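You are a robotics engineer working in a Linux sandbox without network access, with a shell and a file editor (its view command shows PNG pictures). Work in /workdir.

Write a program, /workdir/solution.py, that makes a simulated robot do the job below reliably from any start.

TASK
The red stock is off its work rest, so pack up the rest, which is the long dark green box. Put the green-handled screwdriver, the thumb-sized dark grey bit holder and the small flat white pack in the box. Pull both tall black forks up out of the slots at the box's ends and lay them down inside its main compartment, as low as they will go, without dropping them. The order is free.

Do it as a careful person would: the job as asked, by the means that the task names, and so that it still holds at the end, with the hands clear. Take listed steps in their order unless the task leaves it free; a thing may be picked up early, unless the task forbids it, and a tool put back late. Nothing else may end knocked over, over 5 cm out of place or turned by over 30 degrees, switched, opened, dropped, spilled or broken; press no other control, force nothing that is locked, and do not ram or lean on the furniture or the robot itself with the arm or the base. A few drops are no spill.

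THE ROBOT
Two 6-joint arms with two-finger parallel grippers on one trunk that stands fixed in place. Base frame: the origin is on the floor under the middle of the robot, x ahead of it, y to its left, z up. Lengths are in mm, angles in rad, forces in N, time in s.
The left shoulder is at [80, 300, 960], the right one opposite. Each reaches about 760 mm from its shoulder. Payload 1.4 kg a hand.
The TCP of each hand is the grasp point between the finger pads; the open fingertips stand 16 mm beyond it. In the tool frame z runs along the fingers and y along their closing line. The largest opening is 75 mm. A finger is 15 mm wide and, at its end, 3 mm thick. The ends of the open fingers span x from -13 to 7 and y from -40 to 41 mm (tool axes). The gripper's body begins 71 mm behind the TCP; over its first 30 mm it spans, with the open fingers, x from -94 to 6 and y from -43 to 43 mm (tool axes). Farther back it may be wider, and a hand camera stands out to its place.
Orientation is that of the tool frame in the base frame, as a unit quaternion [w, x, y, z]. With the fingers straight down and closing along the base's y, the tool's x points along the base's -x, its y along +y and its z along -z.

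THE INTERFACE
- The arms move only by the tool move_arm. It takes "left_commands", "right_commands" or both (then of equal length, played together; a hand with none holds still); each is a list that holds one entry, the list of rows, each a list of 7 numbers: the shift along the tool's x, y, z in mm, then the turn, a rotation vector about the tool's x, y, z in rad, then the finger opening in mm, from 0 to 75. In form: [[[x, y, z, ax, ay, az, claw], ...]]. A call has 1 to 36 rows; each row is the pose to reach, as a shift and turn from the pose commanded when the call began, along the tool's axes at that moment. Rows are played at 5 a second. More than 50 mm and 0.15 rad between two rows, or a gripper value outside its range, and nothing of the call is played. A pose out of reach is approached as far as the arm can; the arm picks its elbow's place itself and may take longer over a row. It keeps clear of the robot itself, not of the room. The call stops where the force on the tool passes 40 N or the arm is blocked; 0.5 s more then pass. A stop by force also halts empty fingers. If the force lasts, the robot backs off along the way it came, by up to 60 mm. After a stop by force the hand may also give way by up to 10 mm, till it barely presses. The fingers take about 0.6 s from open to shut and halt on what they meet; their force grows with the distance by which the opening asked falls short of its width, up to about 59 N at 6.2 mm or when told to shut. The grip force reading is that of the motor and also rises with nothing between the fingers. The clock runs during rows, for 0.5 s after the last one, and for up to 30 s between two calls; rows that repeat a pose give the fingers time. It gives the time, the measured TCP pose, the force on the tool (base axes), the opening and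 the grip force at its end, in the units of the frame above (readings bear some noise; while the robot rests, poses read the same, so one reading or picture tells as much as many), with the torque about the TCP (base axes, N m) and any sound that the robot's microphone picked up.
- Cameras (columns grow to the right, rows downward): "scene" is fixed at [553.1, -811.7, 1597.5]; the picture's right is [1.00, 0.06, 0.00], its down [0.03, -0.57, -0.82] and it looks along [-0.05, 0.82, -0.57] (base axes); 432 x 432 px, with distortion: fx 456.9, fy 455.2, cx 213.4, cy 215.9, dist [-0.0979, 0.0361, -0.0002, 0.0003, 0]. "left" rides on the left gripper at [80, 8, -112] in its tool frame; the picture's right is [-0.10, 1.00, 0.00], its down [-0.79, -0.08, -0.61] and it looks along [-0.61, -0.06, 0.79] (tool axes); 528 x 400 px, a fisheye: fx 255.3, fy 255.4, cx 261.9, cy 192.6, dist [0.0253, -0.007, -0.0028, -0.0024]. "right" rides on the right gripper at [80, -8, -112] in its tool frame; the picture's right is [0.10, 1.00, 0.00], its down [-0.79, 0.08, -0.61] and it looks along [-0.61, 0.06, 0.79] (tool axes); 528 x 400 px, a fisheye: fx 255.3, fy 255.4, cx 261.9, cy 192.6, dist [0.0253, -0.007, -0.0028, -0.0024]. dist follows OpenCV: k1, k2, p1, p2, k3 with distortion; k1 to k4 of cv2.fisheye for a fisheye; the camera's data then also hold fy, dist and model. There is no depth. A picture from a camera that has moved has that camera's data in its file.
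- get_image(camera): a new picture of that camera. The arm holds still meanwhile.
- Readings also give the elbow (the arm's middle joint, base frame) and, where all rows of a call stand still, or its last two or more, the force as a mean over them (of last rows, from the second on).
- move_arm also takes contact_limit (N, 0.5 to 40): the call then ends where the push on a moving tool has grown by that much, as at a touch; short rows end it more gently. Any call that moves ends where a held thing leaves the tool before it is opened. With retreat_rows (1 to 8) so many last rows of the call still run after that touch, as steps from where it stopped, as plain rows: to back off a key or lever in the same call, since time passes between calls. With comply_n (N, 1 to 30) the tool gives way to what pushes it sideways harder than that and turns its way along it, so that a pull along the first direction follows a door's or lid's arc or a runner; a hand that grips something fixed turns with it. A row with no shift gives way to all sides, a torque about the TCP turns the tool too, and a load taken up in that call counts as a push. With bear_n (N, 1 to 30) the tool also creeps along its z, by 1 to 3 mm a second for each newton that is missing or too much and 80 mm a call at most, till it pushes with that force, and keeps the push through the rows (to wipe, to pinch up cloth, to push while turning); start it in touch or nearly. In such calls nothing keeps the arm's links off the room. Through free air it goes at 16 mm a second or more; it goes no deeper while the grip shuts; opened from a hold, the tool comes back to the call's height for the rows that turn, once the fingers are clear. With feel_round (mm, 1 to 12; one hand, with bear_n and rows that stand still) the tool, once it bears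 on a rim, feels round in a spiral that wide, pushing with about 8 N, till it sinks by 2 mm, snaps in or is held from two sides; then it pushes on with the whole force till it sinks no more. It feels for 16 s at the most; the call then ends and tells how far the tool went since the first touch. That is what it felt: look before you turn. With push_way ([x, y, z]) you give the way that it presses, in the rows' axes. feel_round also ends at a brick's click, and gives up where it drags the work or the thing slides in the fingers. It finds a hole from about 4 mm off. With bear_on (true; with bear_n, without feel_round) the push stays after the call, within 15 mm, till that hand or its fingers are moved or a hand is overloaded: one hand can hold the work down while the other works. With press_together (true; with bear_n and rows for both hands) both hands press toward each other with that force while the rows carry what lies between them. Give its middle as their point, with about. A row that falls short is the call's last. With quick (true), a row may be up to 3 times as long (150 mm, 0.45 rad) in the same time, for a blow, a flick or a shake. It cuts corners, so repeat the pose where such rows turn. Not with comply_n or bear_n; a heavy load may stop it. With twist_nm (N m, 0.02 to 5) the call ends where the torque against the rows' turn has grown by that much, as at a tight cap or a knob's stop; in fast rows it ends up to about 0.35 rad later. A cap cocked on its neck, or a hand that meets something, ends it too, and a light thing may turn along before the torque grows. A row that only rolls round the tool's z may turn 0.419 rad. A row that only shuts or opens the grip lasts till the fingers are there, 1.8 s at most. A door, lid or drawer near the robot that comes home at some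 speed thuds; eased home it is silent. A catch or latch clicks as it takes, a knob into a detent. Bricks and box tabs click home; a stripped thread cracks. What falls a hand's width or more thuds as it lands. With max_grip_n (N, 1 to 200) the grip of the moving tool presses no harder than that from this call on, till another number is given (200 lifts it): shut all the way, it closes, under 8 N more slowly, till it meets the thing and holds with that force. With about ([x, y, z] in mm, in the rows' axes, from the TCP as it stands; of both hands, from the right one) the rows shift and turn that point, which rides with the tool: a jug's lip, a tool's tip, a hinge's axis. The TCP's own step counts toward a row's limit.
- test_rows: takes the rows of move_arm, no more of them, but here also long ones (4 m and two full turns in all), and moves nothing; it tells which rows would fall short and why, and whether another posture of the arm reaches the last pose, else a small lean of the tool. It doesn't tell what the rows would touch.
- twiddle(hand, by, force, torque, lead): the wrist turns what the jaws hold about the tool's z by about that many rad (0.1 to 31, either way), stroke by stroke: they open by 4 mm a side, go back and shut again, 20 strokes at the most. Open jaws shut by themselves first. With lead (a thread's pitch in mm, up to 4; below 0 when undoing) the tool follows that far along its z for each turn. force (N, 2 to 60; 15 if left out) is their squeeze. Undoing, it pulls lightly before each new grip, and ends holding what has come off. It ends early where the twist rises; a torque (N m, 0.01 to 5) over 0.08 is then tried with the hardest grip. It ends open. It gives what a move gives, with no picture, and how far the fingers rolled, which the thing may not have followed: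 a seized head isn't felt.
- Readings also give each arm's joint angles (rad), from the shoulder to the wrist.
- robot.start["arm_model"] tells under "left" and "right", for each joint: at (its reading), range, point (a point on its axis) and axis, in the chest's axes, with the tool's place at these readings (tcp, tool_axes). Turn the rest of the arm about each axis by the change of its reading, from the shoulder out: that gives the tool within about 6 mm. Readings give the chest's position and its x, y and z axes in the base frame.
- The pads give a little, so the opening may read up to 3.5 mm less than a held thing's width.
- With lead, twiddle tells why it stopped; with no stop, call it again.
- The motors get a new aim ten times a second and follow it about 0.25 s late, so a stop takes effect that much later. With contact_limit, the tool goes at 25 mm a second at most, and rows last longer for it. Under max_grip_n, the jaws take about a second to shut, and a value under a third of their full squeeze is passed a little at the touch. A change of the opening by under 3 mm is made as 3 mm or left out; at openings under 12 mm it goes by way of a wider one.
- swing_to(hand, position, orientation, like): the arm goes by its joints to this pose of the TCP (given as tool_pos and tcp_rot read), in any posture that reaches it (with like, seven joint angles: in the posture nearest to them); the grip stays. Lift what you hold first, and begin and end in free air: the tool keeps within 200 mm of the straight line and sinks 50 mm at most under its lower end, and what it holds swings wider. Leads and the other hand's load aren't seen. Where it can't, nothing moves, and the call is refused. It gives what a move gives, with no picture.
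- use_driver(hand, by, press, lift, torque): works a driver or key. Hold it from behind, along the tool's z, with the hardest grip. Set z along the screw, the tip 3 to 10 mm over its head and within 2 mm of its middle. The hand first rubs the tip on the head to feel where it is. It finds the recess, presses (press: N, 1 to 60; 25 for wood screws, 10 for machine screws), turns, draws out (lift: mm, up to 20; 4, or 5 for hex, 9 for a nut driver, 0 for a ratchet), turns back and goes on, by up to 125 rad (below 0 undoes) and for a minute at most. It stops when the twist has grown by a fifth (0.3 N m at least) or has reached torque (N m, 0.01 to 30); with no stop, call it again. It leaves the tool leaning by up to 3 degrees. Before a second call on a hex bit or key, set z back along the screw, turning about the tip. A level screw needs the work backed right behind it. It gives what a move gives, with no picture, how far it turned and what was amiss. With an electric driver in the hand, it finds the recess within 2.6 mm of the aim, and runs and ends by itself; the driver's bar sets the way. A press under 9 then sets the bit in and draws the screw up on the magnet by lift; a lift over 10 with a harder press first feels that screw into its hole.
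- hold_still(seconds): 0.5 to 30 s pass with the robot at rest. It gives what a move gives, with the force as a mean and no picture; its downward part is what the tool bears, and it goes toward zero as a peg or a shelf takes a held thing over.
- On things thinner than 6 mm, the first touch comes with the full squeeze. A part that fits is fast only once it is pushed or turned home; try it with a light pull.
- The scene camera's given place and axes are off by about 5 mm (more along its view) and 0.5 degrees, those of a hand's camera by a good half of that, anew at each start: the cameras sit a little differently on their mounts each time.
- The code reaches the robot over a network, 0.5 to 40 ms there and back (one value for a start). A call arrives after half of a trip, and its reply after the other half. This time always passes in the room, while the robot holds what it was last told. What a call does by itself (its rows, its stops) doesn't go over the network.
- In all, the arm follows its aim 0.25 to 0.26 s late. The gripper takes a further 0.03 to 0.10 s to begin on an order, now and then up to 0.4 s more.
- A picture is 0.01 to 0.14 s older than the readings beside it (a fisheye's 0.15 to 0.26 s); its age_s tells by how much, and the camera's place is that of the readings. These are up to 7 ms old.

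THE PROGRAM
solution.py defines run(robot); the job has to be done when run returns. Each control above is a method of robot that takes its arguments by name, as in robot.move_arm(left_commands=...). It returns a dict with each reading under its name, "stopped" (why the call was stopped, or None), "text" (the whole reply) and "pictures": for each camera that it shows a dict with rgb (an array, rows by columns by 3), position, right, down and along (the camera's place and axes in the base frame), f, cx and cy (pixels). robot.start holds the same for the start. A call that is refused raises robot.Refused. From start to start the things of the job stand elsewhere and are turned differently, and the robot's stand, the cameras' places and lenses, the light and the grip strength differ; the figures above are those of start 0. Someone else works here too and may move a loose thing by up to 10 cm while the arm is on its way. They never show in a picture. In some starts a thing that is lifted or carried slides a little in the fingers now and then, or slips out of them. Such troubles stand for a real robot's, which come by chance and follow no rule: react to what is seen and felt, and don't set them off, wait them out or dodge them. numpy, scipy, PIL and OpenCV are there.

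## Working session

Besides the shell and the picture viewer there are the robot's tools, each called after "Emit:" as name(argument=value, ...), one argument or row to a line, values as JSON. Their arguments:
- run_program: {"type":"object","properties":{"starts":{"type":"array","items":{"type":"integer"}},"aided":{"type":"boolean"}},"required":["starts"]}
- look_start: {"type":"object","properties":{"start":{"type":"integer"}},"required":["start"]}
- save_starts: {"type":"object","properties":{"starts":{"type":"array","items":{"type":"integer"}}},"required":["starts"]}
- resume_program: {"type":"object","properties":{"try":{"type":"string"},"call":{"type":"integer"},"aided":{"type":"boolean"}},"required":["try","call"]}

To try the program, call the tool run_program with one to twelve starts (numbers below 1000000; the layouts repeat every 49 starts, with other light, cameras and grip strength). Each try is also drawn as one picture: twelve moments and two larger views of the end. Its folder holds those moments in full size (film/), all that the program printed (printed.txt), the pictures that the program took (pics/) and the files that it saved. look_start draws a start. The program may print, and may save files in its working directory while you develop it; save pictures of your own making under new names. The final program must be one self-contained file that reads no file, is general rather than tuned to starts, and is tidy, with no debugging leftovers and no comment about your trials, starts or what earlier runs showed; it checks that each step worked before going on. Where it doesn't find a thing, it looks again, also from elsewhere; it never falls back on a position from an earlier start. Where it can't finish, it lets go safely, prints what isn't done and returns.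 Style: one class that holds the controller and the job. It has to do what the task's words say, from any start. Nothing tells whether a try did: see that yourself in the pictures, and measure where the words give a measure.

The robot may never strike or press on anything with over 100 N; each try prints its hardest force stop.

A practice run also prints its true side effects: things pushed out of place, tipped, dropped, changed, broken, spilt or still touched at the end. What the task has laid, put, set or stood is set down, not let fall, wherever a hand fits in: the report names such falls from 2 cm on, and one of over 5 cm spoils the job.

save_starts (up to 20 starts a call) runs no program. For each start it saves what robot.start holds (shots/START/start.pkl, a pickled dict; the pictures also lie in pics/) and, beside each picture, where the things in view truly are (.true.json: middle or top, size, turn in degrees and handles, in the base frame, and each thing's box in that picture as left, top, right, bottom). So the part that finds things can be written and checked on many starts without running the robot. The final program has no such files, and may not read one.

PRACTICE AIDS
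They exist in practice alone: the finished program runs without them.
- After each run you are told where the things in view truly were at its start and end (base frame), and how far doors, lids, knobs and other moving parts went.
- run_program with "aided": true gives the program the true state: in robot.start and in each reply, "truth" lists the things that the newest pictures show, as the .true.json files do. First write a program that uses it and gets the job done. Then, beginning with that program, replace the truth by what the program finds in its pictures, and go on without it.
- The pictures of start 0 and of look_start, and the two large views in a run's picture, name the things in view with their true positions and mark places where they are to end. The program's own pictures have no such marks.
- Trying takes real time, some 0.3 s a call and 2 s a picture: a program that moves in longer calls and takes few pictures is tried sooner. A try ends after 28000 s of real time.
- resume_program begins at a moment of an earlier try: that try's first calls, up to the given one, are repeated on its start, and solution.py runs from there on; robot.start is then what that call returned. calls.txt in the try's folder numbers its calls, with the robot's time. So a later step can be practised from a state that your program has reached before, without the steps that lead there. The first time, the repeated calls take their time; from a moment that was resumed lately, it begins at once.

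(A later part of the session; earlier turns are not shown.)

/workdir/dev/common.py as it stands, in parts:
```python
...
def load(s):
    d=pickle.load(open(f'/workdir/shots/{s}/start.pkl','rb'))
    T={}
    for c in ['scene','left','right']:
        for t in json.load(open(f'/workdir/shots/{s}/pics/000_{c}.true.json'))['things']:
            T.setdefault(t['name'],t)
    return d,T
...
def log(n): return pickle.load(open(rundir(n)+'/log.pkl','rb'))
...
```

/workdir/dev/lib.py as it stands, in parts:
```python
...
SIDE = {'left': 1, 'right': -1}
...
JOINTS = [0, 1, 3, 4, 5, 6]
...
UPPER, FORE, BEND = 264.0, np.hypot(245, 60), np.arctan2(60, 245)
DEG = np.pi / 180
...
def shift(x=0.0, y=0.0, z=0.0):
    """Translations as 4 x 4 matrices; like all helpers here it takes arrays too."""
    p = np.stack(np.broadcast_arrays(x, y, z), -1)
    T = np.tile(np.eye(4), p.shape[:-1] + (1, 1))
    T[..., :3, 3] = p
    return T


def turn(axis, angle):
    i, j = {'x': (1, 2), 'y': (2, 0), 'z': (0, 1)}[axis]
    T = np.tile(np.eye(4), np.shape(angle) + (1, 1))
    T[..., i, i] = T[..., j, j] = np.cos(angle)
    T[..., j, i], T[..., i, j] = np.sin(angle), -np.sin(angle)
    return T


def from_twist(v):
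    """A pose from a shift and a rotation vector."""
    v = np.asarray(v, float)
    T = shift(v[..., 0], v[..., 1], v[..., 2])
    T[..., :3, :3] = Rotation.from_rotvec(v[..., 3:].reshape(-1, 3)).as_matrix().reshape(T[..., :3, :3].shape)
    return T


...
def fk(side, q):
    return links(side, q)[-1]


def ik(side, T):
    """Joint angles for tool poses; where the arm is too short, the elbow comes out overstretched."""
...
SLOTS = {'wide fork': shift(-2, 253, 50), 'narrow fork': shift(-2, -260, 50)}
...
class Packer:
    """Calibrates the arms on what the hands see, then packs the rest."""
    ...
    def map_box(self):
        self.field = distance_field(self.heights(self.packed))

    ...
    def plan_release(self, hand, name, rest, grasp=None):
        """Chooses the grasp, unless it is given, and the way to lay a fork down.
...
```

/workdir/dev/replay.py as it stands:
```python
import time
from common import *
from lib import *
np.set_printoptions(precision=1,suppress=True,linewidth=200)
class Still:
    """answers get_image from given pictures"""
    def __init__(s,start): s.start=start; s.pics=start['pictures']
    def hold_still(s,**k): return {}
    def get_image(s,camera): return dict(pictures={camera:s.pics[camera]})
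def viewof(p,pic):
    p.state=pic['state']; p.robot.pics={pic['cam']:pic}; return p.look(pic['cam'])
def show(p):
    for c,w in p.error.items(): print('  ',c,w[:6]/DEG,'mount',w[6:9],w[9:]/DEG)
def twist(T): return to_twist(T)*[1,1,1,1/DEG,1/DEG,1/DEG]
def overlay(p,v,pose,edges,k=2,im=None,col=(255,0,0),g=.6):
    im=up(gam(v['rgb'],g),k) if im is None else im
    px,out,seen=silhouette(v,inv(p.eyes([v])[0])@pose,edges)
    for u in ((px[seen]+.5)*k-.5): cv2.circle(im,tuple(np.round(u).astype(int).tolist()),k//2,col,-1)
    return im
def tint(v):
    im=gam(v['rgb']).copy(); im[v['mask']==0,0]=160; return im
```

View /workdir/runs/011_start14/film.png

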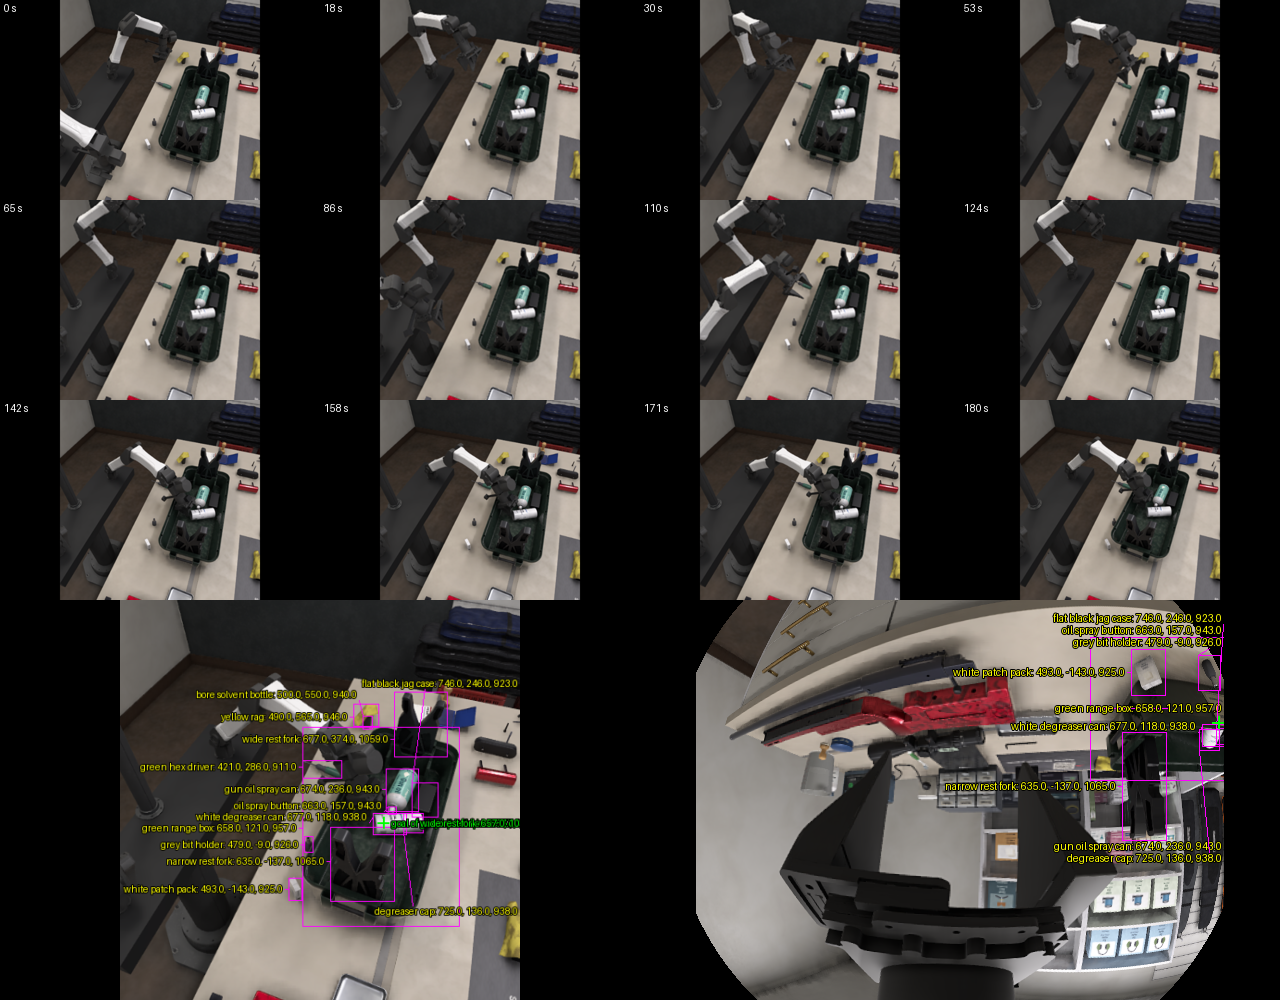

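```bash
cd /workdir/dev; cat t16.py; cat > t18.py <<'E'
from replay import *
import sys
d,T=load(14)
p=Packer(Still(d))
p.packed={'degreaser': shift(24.8, 1.6, 38) @ turn('z', 26 * DEG) @ turn('y', np.pi / 2), 'oil can': shift(0, 112.5, 42.9) @ turn('z', -93 * DEG) @ turn('y', np.pi / 2)}
p.map_box()
def rest_at(x, y, yaw, z, way=1, pitch=0):
    return shift(x, y, z) @ turn('z', yaw * DEG) @ turn('x',pitch*DEG)@shift(z=12.5)@ turn('x', -way * np.pi / 2)
N,W='narrow fork','wide fork'
opts=[('N lean x10',N,rest_at(10,-218,0,12,1,14)),('N lean x35',N,rest_at(35,-218,0,12,1,14)),('N lean rev x10',N,rest_at(10,0,0,66,-1,14)),
 ('W top x10',W,rest_at(10,190,0,73,-1,2)),('W top rev x10',W,rest_at(10,-26,0,68,1,2)),
 ('W flat x-20',W,rest_at(-20,-222,0,12)),('W flat rev x-20',W,rest_at(-20,-4,0,12,-1)),('N stack x-20',N,rest_at(-20,-222,0,37,1,4)),('N stack rev x-20',N,rest_at(-20,6,0,50,-1,4))]
for b in [(680,160),(680,110),(680,10),(680,-90),(630,110),(630,-40)][int(sys.argv[1])::2]:
    p.box=shift(*b,900)
    for lab,name,rest in opts:
        out=''
        for hand in SIDE:
            if abs(b[1]+SLOTS[name][1,3]-300*SIDE[hand])>480: out+=' '*52; continue
            p.standing={name:SLOTS[name]}
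            pl=p.plan_release(hand,name,rest); X=pl['X']
            out+=' | %s %6.0f up %3.0f dip %3.0f first %3.0f last %3.0f at %3.0f'%(hand[0],pl['value'],X[0],X[2]/DEG,X[3]/DEG,X[4]/DEG,X[5])
        print(b,'%-18s'%lab,out,flush=True)
E
export OMP_NUM_THREADS=1 OPENBLAS_NUM_THREADS=1; (timeout 560 python t18.py 0 > /tmp/a0 & timeout 560 python t18.py 1 > /tmp/a1; wait); cat /tmp/a0 /tmp/a1
```

```text
from replay import *
import sys
d,_=load(0)
def lying(x,y,yaw,r): return shift(x,y,12+r)@turn('z',yaw*DEG)@turn('y',np.pi/2)
def desc(T): return 'foot %s yaw %.1f pitch %.1f'%(T[:3,3],np.arctan2(-T[0,2]*np.sign(T[1,2]),abs(T[1,2]))/DEG,np.arcsin(T[2,2])/DEG)
p=Packer(Still(d)); p.packed={'degreaser':lying(23.5,-3,26.2,26),'oil can':lying(0,113,-93,30.5)}; p.map_box()
R={}
for name in FORKS:
    for way in (1,-1):
        t=time.time(); T,h=p.resting_place(name,way); R[name,way]=T; print(name,way,desc(T),'top %.0f'%apply(T,SHAPES[name]['outer'])[:,2].max(),h,time.time()-t)
    p.packed[name]=R[name,1]; p.map_box()
base={k:v for k,v in p.packed.items() if k in CANS}
for bx,by in ((680,110),(630,-40),(680,-90),(680,160),(680,10),(630,110)):
    p.box=shift(bx,by,900); p.packed=dict(base); p.standing=dict(SLOTS)
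    for name,hand,ways in (('wide fork','left',[1]),('narrow fork','right',[1,-1])):
        p.map_box()
        for way in ways:
            t=time.time(); P=p.plan_release(hand,name,R[name,way]); X=P['X']
            print(bx,by,name,way,X*[1,1,57.3,57.3,57.3,1,57.3,57.3,57.3],'value %.1f drop %.0f'%(P['value'],56*np.sin(X[4])+12.5*np.cos(X[4])-12.5),'%.1fs'%(time.time()-t),end=' ')
            p.plan_descent(hand,name,P)
        p.packed[name]=R[name,1]; del p.standing[name]
(680, 160) N lean x10          | l    -25 up  80 dip  -2 first  35 last   3 at 179 | r    -51 up  81 dip  -5 first  33 last   8 at  99
(680, 160) N lean x35          | l    -25 up  80 dip  -2 first  30 last   3 at 154 | r    -54 up  94 dip  -2 first  22 last   4 at 180
(680, 160) N lean rev x10      | l    -26 up  80 dip  -2 first  34 last   3 at  66 | r    -20 up  95 dip  13 first  33 last  16 at  92
(680, 160) W top x10           | l     -3 up 117 dip  17 first  36 last   3 at 167                                                    
(680, 160) W top rev x10       | l     -3 up  86 dip  14 first  44 last   3 at 160                                                    
(680, 160) W flat x-20         | l    -25 up 142 dip  14 first  50 last  25 at 170                                                    
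(680, 160) W flat rev x-20     | l    -37 up  81 dip   2 first  42 last  29 at  60                                                    
(680, 160) N stack x-20        | l    -26 up  80 dip  -2 first  35 last   3 at 157 | r    -51 up  73 dip  -1 first  32 last  20 at  60
(680, 160) N stack rev x-20    | l    -42 up  71 dip  -2 first  40 last   5 at  60 | r    -22 up 129 dip  12 first  43 last  21 at 148
(680, 10) N lean x10                                                              | r     -4 up  79 dip   4 first  38 last   3 at 180
(680, 10) N lean x35                                                              | r     -4 up  93 dip   6 first  34 last   3 at 159
(680, 10) N lean rev x10                                                          | r     -3 up  96 dip   7 first  48 last   3 at  61
(680, 10) W top x10           | l     -4 up  88 dip   6 first  32 last   3 at 161                                                    
(680, 10) W top rev x10       | l     -3 up 134 dip  11 first  40 last   3 at 165                                                    
(680, 10) W flat x-20         | l    -74 up 138 dip  12 first  38 last   3 at 180                                                    
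(680, 10) W flat rev x-20     | l    -83 up  73 dip  -5 first  24 last   3 at 115                                                    
(680, 10) N stack x-20                                                            | r    -17 up  80 dip   4 first  42 last  15 at  71
(680, 10) N stack rev x-20                                                        | r    -10 up  88 dip  16 first  47 last   9 at 150
(630, 110) N lean x10          | l    -36 up  81 dip  -4 first  36 last   3 at 180 | r     -4 up  79 dip   5 first  41 last   3 at 154
(630, 110) N lean x35          | l    -36 up  80 dip  -3 first  31 last   3 at 147 | r     -4 up  90 dip   5 first  35 last   3 at 154
(630, 110) N lean rev x10      | l    -37 up  81 dip  -3 first  33 last   3 at  71 | r     -5 up 102 dip  15 first  36 last   3 at  60
(630, 110) W top x10           | l     -3 up 102 dip   8 first  47 last   3 at 113                                                    
(630, 110) W top rev x10       | l     -3 up 156 dip   9 first  51 last   3 at 108                                                    
(630, 110) W flat x-20         | l    -15 up 143 dip  18 first  58 last  14 at 170                                                    
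(630, 110) W flat rev x-20     | l    -25 up  81 dip   3 first  43 last  23 at  60                                                    
(630, 110) N stack x-20        | l    -37 up  80 dip  -3 first  38 last   3 at 148 | r    -13 up 103 dip   5 first  38 last  10 at 146
(630, 110) N stack rev x-20    | l    -38 up  80 dip  -3 first  42 last   3 at  61 | r     -4 up 132 dip  14 first  55 last   3 at 157
(680, 110) N lean x10          | l   -106 up 105 dip  -2 first  32 last   3 at 167 | r    -17 up  79 dip   3 first  35 last  14 at 116
(680, 110) N lean x35          | l   -103 up 103 dip  -3 first  31 last   3 at 154 | r    -14 up  91 dip   3 first  28 last  11 at 162
(680, 110) N lean rev x10      | l    -98 up  80 dip  -1 first  35 last   3 at  60 | r    -10 up  90 dip  13 first  39 last   8 at  79
(680, 110) W top x10           | l     -3 up  92 dip   5 first  38 last   3 at 163                                                    
(680, 110) W top rev x10       | l     -3 up 114 dip  12 first  44 last   3 at 157                                                    
(680, 110) W flat x-20         | l    -27 up 134 dip  25 first  48 last  26 at 172                                                    
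(680, 110) W flat rev x-20     | l    -72 up  70 dip  -1 first  37 last   6 at  60                                                    
(680, 110) N stack x-20        | l    -98 up  80 dip  -1 first  41 last   3 at 162 | r    -29 up  79 dip   3 first  36 last  26 at  60
(680, 110) N stack rev x-20    | l   -105 up  80 dip  -1 first  42 last   7 at  60 | r    -17 up  86 dip  19 first  44 last  16 at 152
(680, -90) N lean x10                                                              | r     -3 up 102 dip   9 first  44 last   3 at 150
(680, -90) N lean x35                                                              | r     -3 up 103 dip  13 first  38 last   3 at 149
(680, -90) N lean rev x10                                                          | r     -3 up 101 dip   8 first  50 last   3 at  60
(680, -90) W top x10           | l     -5 up  81 dip   3 first  25 last   3 at  60 | r   -100 up  86 dip  -5 first  40 last   3 at 173
(680, -90) W top rev x10       | l     -3 up 148 dip   8 first  37 last   3 at 168 | r   -101 up  85 dip  -5 first  36 last   3 at  84
(680, -90) W flat x-20         | l    -85 up 145 dip   6 first  22 last   3 at 144 | r   -115 up  86 dip  -5 first  58 last  17 at  60
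(680, -90) W flat rev x-20     | l   -182 up  70 dip  -9 first  20 last   3 at  67 | r   -109 up  91 dip  -5 first  54 last  10 at 171
(680, -90) N stack x-20                                                            | r     -7 up  91 dip   8 first  44 last   5 at 148
(680, -90) N stack rev x-20                                                        | r     -8 up 102 dip  18 first  42 last   6 at 151
(630, -40) N lean x10                                                              | r     -3 up 103 dip  10 first  49 last   3 at 151
(630, -40) N lean x35                                                              | r     -3 up  85 dip  10 first  40 last   3 at 149
(630, -40) N lean rev x10                                                          | r     -3 up  92 dip  17 first  55 last   3 at  62
(630, -40) W top x10           | l     -4 up  84 dip   6 first  36 last   3 at  66                                                    
(630, -40) W top rev x10       | l     -3 up 111 dip  17 first  46 last   3 at 115                                                    
(630, -40) W flat x-20         | l    -26 up 149 dip  24 first  44 last  24 at 180                                                    
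(630, -40) W flat rev x-20     | l    -86 up  70 dip  -7 first  22 last   3 at  60                                                    
(630, -40) N stack x-20                                                            | r     -4 up  87 dip   8 first  51 last   3 at 149
(630, -40) N stack rev x-20                                                        | r     -3 up 117 dip  12 first  60 last   3 at 148
```

```bash
cd /workdir
cd dev; cat > t19.py <<'E'
from replay import *
import sys
def jac(side,q):
    T=fk(side,q); J=[]
    for i in range(6):
        d=np.zeros(6); d[i]=1e-5; U=fk(side,q+d)
        J.append(np.r_[(U[:3,3]-T[:3,3])/1e-2, Rotation.from_matrix(U[:3,:3]@T[:3,:3].T).as_rotvec()/1e-5])
    return np.array(J)
def data(run,hand):
    L=log(run); side=SIDE[hand]
    q0=np.array(L[0][2][hand+'_joint angles'])[JOINTS]
    M=np.eye(4); out=[]
    for i,(name,k,r,x) in enumerate(L):
        if name=='move_arm' and hand+'_commands' in k:
            R=np.array(k[hand+'_commands'][0]); P=M@from_twist(R[:,:6]); 
            if r['stopped'] or 'out of reach' in r['text']: print('stop at',i); break
            M=P[-1]
        elif name not in('hold_still','start'): continue
        q=np.array(r[hand+'_joint angles'])[JOINTS]
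        tau=jac(side,q)@np.r_[r[hand+'_wrist_force'],r[hand+'_moment']]
        out.append((i,name,M,q,tau))
    return q0,out
if __name__=='__main__':
  for run,hand in (('10','left'),('10','right')):
    q0,D=data(run,hand); side=SIDE[hand]
    M=np.array([d[2] for d in D]); q=np.array([d[3] for d in D]); tau=np.array([d[4] for d in D])
    def feats(q): 
        a=np.sin(q[:,1]); b=np.sin(q[:,1]+q[:,2]-BEND); c=np.sin(q[:,1]+q[:,2]+q[:,3])
        return a,b,c
    from scipy.optimize import least_squares as ls
    def res(x,ret=False):
        e=ik(side,fk(side,q0)@from_twist(x*[1,1,1,DEG,DEG,DEG])@M)-q
        a,b,c=feats(q); R=[];C=[]
        for j in range(6):
            A=np.c_[tau[:,j],a,b,c][:,[[0],[0,1,2,3],[0,2,3],[0,3],[0],[0]][j]]
            co=np.linalg.lstsq(A,e[:,j]/DEG,rcond=None)[0]; R.append(e[:,j]/DEG-A@co); C.append(co)
        return (e,R,C) if ret else np.concatenate(R)
    x=ls(res,np.zeros(6),loss='soft_l1',f_scale=0.05).x; e,R,C=res(x,True)
    np.set_printoptions(precision=2)
    print(hand,x); 
    for j in range(6): print(j,C[j],'rms %.3f'%R[j].std())
    if hand=='left':
      for d,ee,qq,dq in zip(D,e,q,np.diff(q,axis=0,prepend=q[:1])):
        if 50<d[0]<85: print(d[0],d[1][:4],'dq',dq/DEG,'e',ee/DEG,'tau',d[4])
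E
python t19.py
```

```text
left [-0.06  0.23  0.11 -0.01  0.02  0.  ]
0 [-0.14] rms 0.146
1 [-0.05  0.21 -0.29  0.2 ] rms 0.571
2 [-0.26 -0.2   0.09] rms 0.600
3 [-0.06 -0.5 ] rms 0.863
4 [-0.19] rms 0.354
5 [-0.49] rms 0.356
51 move dq [ 15.13  35.18   8.48 -73.4   -9.22  -3.09] e [ 0.14  0.73  0.28 -0.32 -0.35 -0.41] tau [-0.34 -1.1  -1.13 -0.5   0.09  0.01]
52 hold dq [0.   0.11 0.   0.   0.   0.  ] e [ 0.14  0.61  0.28 -0.32 -0.35 -0.41] tau [-0.26 -1.41 -1.1  -0.42  0.07  0.03]
54 move dq [  1.09  12.61 -11.4   -0.92   0.92   0.06] e [ 0.19  0.48 -0.22 -0.83  0.27  0.35] tau [-0.44  0.52  1.73  1.16 -0.01 -0.03]
55 move dq [ 0.11 -0.11  0.   -0.52  0.29  0.34] e [ 0.11  0.06  0.04 -0.85  0.16  0.26] tau [-0.14  0.16  0.56  0.39 -0.02 -0.01]
56 move dq [ 0.11  0.    0.    0.   -0.11  0.17] e [-0.    0.06  0.04 -0.85  0.27  0.08] tau [-0.    0.07  0.2   0.1  -0.04 -0.01]
57 hold dq [0. 0. 0. 0. 0. 0.] e [-0.    0.06  0.04 -0.85  0.27  0.08] tau [ 0.19 -0.4   0.14  0.15 -0.1  -0.03]
59 move dq [-0.34  0.63 -7.79  7.91  0.   -0.29] e [-0.03  0.06 -1.68  0.93  0.28 -0.41] tau [ 0.63  2.03  2.62  1.41 -0.19  0.06]
60 move dq [  0.23   2.18 -15.13  14.32   0.11  -0.23] e [ 0.06 -0.04 -1.   -1.72  0.18 -0.17] tau [-0.64  1.8   2.79  1.98  0.08 -0.04]
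61 hold dq [0. 0. 0. 0. 0. 0.] e [ 0.06 -0.04 -1.   -1.72  0.18 -0.17] tau [ 0.37  1.46  2.43  1.78 -0.2   0.05]
64 move dq [ 22.8   16.21 -16.79  21.72  -4.41  99.41] e [ 0.09  0.15 -0.74 -1.07 -1.03  0.6 ] tau [-0.92  0.06  0.19  0.2   0.27 -0.08]
66 move dq [  6.3   14.78 -15.18   0.86   3.61   3.84] e [ 0.19 -0.31 -0.13 -2.03 -0.22  0.73] tau [ 0.15  1.74  2.18  1.99 -0.19 -0.44]
67 move dq [ 0.17 -1.38  4.47 -2.98  0.4   0.34] e [ 0.02 -1.72 -0.21 -2.27 -0.46  0.63] tau [-0.13  2.28  1.8   1.03  0.14 -0.27]
68 move dq [-0.29 -0.63 -1.55  0.8  -0.52  0.  ] e [-0.05 -1.74  0.39 -2.44 -0.59  0.37] tau [-0.29  0.45 -0.71 -1.22  0.38  0.26]
69 move dq [ 0.23  0.23  1.15 -0.8   0.29  0.  ] e [-0.02 -0.62 -0.36 -2.12 -0.23  0.07] tau [ 0.04  0.4   0.38  0.3  -0.   -0.03]
70 move dq [ -1.32   0.8    8.42 -10.03  -0.86  -0.97] e [-0.19  0.46 -0.99 -1.57 -0.72  0.06] tau [-0.01 -0.12 -0.11 -0.03  0.06  0.08]
71 hold dq [0. 0. 0. 0. 0. 0.] e [-0.19  0.46 -0.99 -1.57 -0.72  0.06] tau [-0.14 -0.5  -0.32 -0.08  0.08  0.05]
74 move dq [ 0.    0.    0.   -0.4  -0.29  0.  ] e [-0.19  0.46 -0.99 -1.17 -0.43  0.06] tau [-0.13  0.11 -0.27 -0.3   0.1   0.11]
75 move dq [ -8.59   6.07 -11.52  16.21 -17.25   7.51] e [-0.26  0.23  0.67 -0.4  -0.31  0.33] tau [ 1.65  0.42  1.18  1.34 -0.61 -0.38]
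76 hold dq [0. 0. 0. 0. 0. 0.] e [-0.26  0.23  0.67 -0.4  -0.31  0.33] tau [ 1.4  -0.    0.97  1.33 -0.6  -0.38]
79 move dq [-1.6  -6.42 10.14  0.11 -0.69 -1.72] e [-0.23 -0.53 -0.47  0.31 -0.05 -0.33] tau [-1.26 -0.7  -1.73 -1.67  0.46  0.42]
80 hold dq [0.   0.11 0.   0.   0.   0.  ] e [-0.23 -0.64 -0.47  0.31 -0.05 -0.33] tau [-0.29 -0.52 -1.62 -1.63  0.33  0.37]
83 move dq [ -2.01  -2.46 -12.43  13.01  -0.69  -1.78] e [-0.26  2.22 -3.45  2.63 -0.3  -0.58] tau [ 0.69 -0.11  0.42  0.69 -0.22 -0.2 ]
84 move dq [  19.48  -13.24    6.42    0.4    17.42 -100.78] e [ 0.35 -0.85  0.85 -0.16  0.3  -0.36] tau [-0.59 -0.98 -2.15 -2.39  0.2   0.14]
right [-0.37 -0.1   0.29  0.04  0.11 -0.24]
0 [-0.24] rms 0.331
1 [-0.43  0.13  0.32 -0.4 ] rms 0.613
2 [-0.27 -0.12  0.03] rms 0.296
3 [-0.18 -0.39] rms 1.031
4 [-0.12] rms 0.546
5 [-0.55] rms 0.396
```

```bash
cd /workdir/dev; cat > t20.py <<'E'
from replay import *
import sys
from scipy.optimize import least_squares as ls
def data(run,hand,last=999):
    L=log(run); q0=np.array(L[0][2][hand+'_joint angles'])[JOINTS]
    M=np.eye(4); rows=[M]; obs=[]
    for i,(name,k,r,x) in enumerate(L[:last]):
        if name=='move_arm' and hand+'_commands' in k:
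            R=np.array(k[hand+'_commands'][0]); P=M@from_twist(R[:,:6])
            if r['stopped'] or 'out of reach' in r['text']: break
            M=P[-1]; rows+=list(P)
        elif name!='hold_still': continue
        q=np.array(r[hand+'_joint angles'])[JOINTS]
        if obs and obs[-1][1]==len(rows)-1: obs.pop()
        obs.append((i,len(rows)-1,q))
    return q0,np.array(rows),obs
if __name__=='__main__':
  np.set_printoptions(precision=2)
  for run,hand,last in (('10','left',56),('10','right',96),('9:5','left',99),('9:5','right',99),('9:11','left',99),('9:11','right',99)):
    q0,M,obs=data(run,hand,last); side=SIDE[hand]
    qc=ik(side,fk(side,q0)@M)
    print(run,hand)
    for i,n,q in obs:
        if n<3: continue
        d=qc[n]-qc[max(n-5,0)]
        print('%3d'%i,'q',np.round(q/DEG),' '.join('%s%5.2f'%('+' if a>0.002 else '-' if a<-0.002 else '.',b) for a,b in zip(d,(qc[n]-q)/DEG)))
E
python t20.py
```

```text
10 left
  2 q [-45.  24.  69.  87.  91. -44.] --0.01 --0.00 --0.24 + 0.21 .-0.05 --0.41
  6 q [ 8.  2. 91. 78. 90.  0.] + 0.17 --0.40 + 0.10 --0.22 --0.08 + 0.26
  9 q [  7. -12.  97.  60.  84.  77.] - 0.08 --0.43 + 0.36 --0.47 - 0.09 + 0.50
 12 q [ 44.  25.  48.  70. 115.   7.] + 0.17 + 0.76 --0.64 + 0.56 + 0.45 --0.33
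 15 q [ 28. -12.  97.  61.  96. -77.] --0.13 --0.49 + 0.38 --0.57 --0.38 --0.58
 18 q [-29.  -9.  94.  47.  38. -17.] --0.23 + 0.09 --0.23 --0.10 --0.43 + 0.22
 21 q [  5.  24.  58.  60.  89. 100.] + 0.35 + 0.52 --0.44 + 0.39 + 0.75 + 0.39
 23 q [13. 15. 71. 50. 82. -0.] + 0.24 --0.90 + 0.82 --0.93 --0.09 --0.24
 25 q [ 20.   6.  84.  40.  75. -94.] + 0.29 --0.69 + 0.56 --0.61 - 0.01 --0.35
 47 q [-25. -26.  86.  78.  90.   7.] - 0.13 --0.15 +-0.20 + 0.52 + 0.33 + 0.33
 52 q [-10.   9.  95.   4.  81.   4.] + 0.17 + 0.57 + 0.29 --0.32 --0.33 --0.40
 54 q [-9. 22. 83.  3. 81.  4.] + 0.22 + 0.44 --0.19 --0.83 + 0.29 + 0.37
 55 q [-9. 22. 83.  3. 82.  4.] + 0.14 + 0.01 - 0.07 --0.85 + 0.18 + 0.27
10 right
  3 q [ 0.  1. 97. 82. 90. -0.] . 0.03 --0.56 --0.31 + 0.19 . 0.00 . 0.04
 25 q [-25. -25.  85.  80.  89.  -0.] - 0.06 --0.35 - 0.12 --0.45 - 0.31 . 0.35
 29 q [ 8.  2. 92. 77. 90.  1.] + 0.19 + 0.32 + 0.14 - 0.20 +-0.08 .-0.39
 32 q [  7. -12.  97.  61.  83.  76.] --0.10 --0.36 + 0.15 --0.42 --0.08 + 0.57
 35 q [ 44.  25.  47.  70. 115.   7.] + 0.09 + 0.59 --0.64 + 0.49 + 0.34 --0.08
 38 q [ 28. -12.  97.  60.  96. -76.] --0.50 --0.63 + 0.46 --0.39 --0.42 --0.62
 41 q [-29.  -9.  94.  48.  38. -17.] --0.03 + 0.08 --0.16 --0.30 --0.20 + 0.49
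 44 q [  56.   50.   34.   60.  132. -111.] + 0.11 + 1.42 --1.67 - 0.40 + 0.53 --0.25
 47 q [ 48.  37.  45.  45.  98. -88.] --0.23 --1.02 + 0.30 --0.78 --0.41 + 0.28
 86 q [-25. -26.  86.  76.  87.   0.] --0.19 --0.17 +-0.01 + 0.16 --0.08 + 0.29
 90 q [ 23.  13. 117. -44. 113.   1.] + 0.21 + 0.48 + 0.25 --0.27 + 0.54 +-0.15
 92 q [ 21.  23. 103. -40. 110.   1.] --0.22 + 0.78 --0.78 + 0.63 --0.20 --0.48
 93 q [ 21.  24. 103. -40. 110.   1.] --0.30 + 0.59 --0.59 + 0.36 --0.46 + 0.11
 94 q [ 21.  24. 102. -40. 110.   1.] --0.27 --0.17 . 0.19 --0.22 --0.21 + 0.08
 95 q [ 20.  24. 103. -40. 110.   1.] .-0.09 --0.69 + 0.58 --0.42 + 0.20 --0.35
9:5 left
  2 q [-25. -25.  85.  80.  90.  -0.] --0.15 --0.19 --0.29 --0.15 --0.13 . 0.10
  6 q [ 8.  1. 90. 78. 90. -0.] + 0.29 + 0.65 + 0.09 --0.05 + 0.03 . 0.14
  9 q [  8. -11.  96.  61.  84.  76.] --0.06 --0.55 + 0.56 --0.69 --0.13 + 0.81
 12 q [ 28. -12.  97.  60.  96. -76.] + 0.02 .-0.12 . 0.05 .-0.08 + 0.20 --0.14
 15 q [ 44.  25.  48.  69. 115.   7.] + 0.04 + 0.16 - 0.20 +-0.05 + 0.19 + 0.26
 18 q [-29. -10.  95.  48.  39. -17.] --0.34 --0.15 +-0.20 - 0.15 --0.49 --0.28
 21 q [21. 24. 63. 42. 85. 86.] + 0.10 + 0.68 --0.38 --0.11 + 0.17 + 0.44
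 24 q [ 30.  28.  63.  37.  86. 107.] + 0.15 + 0.68 --0.48 --0.20 + 0.23 + 0.36
 26 q [36. 28. 61. 36. 91. -6.] + 0.10 --0.48 --0.48 - 0.06 + 0.08 --0.38
 28 q [  41.   28.   63.   37.   94. -106.] + 0.16 + 0.72 +-0.14 . 0.01 + 0.53 --0.32
 31 q [ 12. -13. 111.  13.  91.  -1.] --0.33 --0.32 + 0.20 --0.32 .-0.08 + 0.28
 34 q [22. -8. 90. 37. 83. 95.] +-0.03 + 0.35 --0.22 + 0.13 --0.54 + 0.52
 69 q [-25. -24.  85.  80.  90.   1.] --0.17 --0.22 - 0.07 + 0.29 +-0.25 --0.54
9:5 right
 34 q [-26. -25.  85.  80.  89.  -1.] + 0.36 --0.21 - 0.01 --0.25 . 0.26 + 0.46
 38 q [ 8.  1. 90. 78. 90.  0.] + 0.22 + 0.39 +-0.02 - 0.01 + 0.20 +-0.07
 41 q [  8. -11.  97.  61.  85.  76.] --0.24 --0.28 + 0.21 --0.50 --0.29 + 0.27
 44 q [ 27. -12.  97.  60.  96. -76.] + 0.12 .-0.23 . 0.04 .-0.08 + 0.25 --0.47
 47 q [ 45.  24.  49.  69. 115.   6.] + 0.12 + 0.67 --0.48 + 0.27 + 0.27 + 0.17
 50 q [-29. -10.  94.  49.  39. -17.] --0.23 --0.56 + 0.56 --0.72 --0.51 - 0.08
 53 q [12. 16. 75. 38. 85. 85.] + 0.13 + 0.71 --0.85 --0.19 + 0.38 + 0.42
 56 q [ 25.  18.  73.  38.  95. -85.] + 0.13 + 0.45 --0.32 . 0.26 + 0.24 --0.59
 59 q [ 23.  18.  78.  33.  86. 105.] .-0.35 . 0.03 + 0.15 --0.08 --0.47 + 0.37
 61 q [29. 16. 76. 32. 90. -6.] + 0.21 --0.80 --0.20 --0.31 + 0.43 --0.52
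 63 q [  34.   17.   78.   32.   94. -106.] + 0.33 + 0.64 + 0.04 . 0.19 + 0.43 --0.20
 66 q [  1. -15. 112.  14.  91.  -1.] --0.22 --0.40 + 0.36 --0.54 --0.06 + 0.52
 69 q [ 10. -15.  96.  38.  81.  95.] + 0.24 .-0.13 --0.82 + 0.74 --0.18 + 0.12
 71 q [-25. -24.  84.  81.  89.  -0.] --0.18 --0.45 --0.10 + 0.01 + 0.35 --0.26
9:11 left
  1 q [ 0.  1. 97. 82. 90. -0.] . 0.00 --0.38 --0.40 + 0.04 . 0.00 . 0.23
  2 q [-25. -25.  85.  80.  90.   0.] --0.14 --0.39 --0.20 --0.46 - 0.07 . 0.12
  6 q [ 8.  1. 90. 78. 90. -0.] + 0.45 + 0.43 +-0.19 - 0.13 + 0.24 . 0.16
  9 q [  8. -11.  96.  61.  85.  76.] - 0.03 --0.76 + 1.03 --0.99 --0.14 + 0.38
 12 q [ 28. -12.  97.  60.  96. -76.] + 0.27 .-0.33 . 0.29 .-0.26 + 0.33 --0.13
 15 q [ 44.  25.  49.  69. 115.   6.] + 0.42 + 0.27 --0.34 + 0.49 + 0.48 + 0.53
 18 q [-29. -11.  95.  49.  38. -17.] - 0.10 --0.19 + 0.00 --0.85 --0.06 - 0.31
 21 q [24. 42. 36. 47. 86. 86.] + 0.14 + 1.60 --1.97 + 1.07 + 0.21 + 0.31
 24 q [ 34.  45.  34.  49.  94. -86.] + 0.15 . 0.10 .-0.49 . 0.16 + 0.25 --0.25
 27 q [ 32.  45.  41.  38.  86. 107.] --0.11 + 0.18 +-1.28 - 0.78 - 0.02 + 0.22
 29 q [38. 43. 37. 39. 90. -7.] + 0.10 --0.42 --0.05 .-0.18 + 0.11 --0.26
 31 q [  41.   45.   39.   40.   94. -107.] + 0.10 + 0.26 +-0.41 + 0.23 + 0.17 --0.54
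 34 q [ 17.   0. 100.  11.  90.  -1.] --0.42 --0.62 + 0.01 - 0.08 --0.11 + 0.36
 37 q [25.  7. 75. 37. 84. 96.] +-0.07 + 0.51 --0.55 + 0.48 --0.42 + 0.26
 72 q [-24. -24.  84.  80.  91.   1.] --0.78 --0.34 + 0.43 + 0.18 +-0.34 --0.82
9:11 right
  3 q [-0.  1. 97. 82. 90. -0.] . 0.11 --0.53 --0.10 + 0.12 . 0.00 . 0.11
 37 q [-25. -25.  84.  81.  90.   0.] --0.46 --0.35 - 0.72 --0.64 --0.54 .-0.27
 41 q [ 8.  1. 90. 78. 90. -0.] + 0.25 + 0.28 + 0.44 --0.37 + 0.19 . 0.10
 44 q [  7. -11.  97.  61.  85.  76.] - 0.04 --0.67 + 0.53 --0.65 --0.28 + 0.44
 47 q [ 27. -12.  97.  60.  95. -76.] + 0.52 .-0.26 .-0.12 . 0.20 + 0.63 --0.20
 50 q [ 45.  25.  48.  70. 115.   7.] + 0.02 + 0.22 - 0.41 +-0.33 + 0.55 + 0.18
 53 q [-29. -10.  94.  48.  39. -17.] --0.16 --0.94 + 0.57 --0.35 --0.57 --0.11
 56 q [ 7. 25. 62. 42. 85. 86.] + 0.05 + 0.25 - 0.02 --0.62 + 0.35 + 0.17
 59 q [ 18.  27.  61.  42.  94. -86.] + 0.19 + 0.27 . 0.18 .-0.32 + 0.33 --0.31
 62 q [ 16.  24.  70.  34.  86. 106.] --0.09 +-0.22 + 0.23 --0.02 --0.30 + 0.46
 64 q [22. 22. 68. 34. 90. -7.] + 0.25 --0.92 --0.02 .-0.13 + 0.18 --0.26
 66 q [  27.   23.   70.   34.   94. -106.] + 0.22 + 0.40 + 0.19 + 0.08 + 0.37 --0.26
 69 q [ -5.  -4. 103.  12.  91.  -1.] --0.19 --0.47 + 0.53 --0.71 --0.13 + 0.41
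 72 q [ 3. -8. 91. 37. 82. 96.] + 0.23 --0.51 --0.38 + 0.23 --0.11 + 0.27
 74 q [-25. -25.  84.  80.  89.   0.] --0.65 --0.66 - 0.34 +-0.06 +-0.23 --0.52
```

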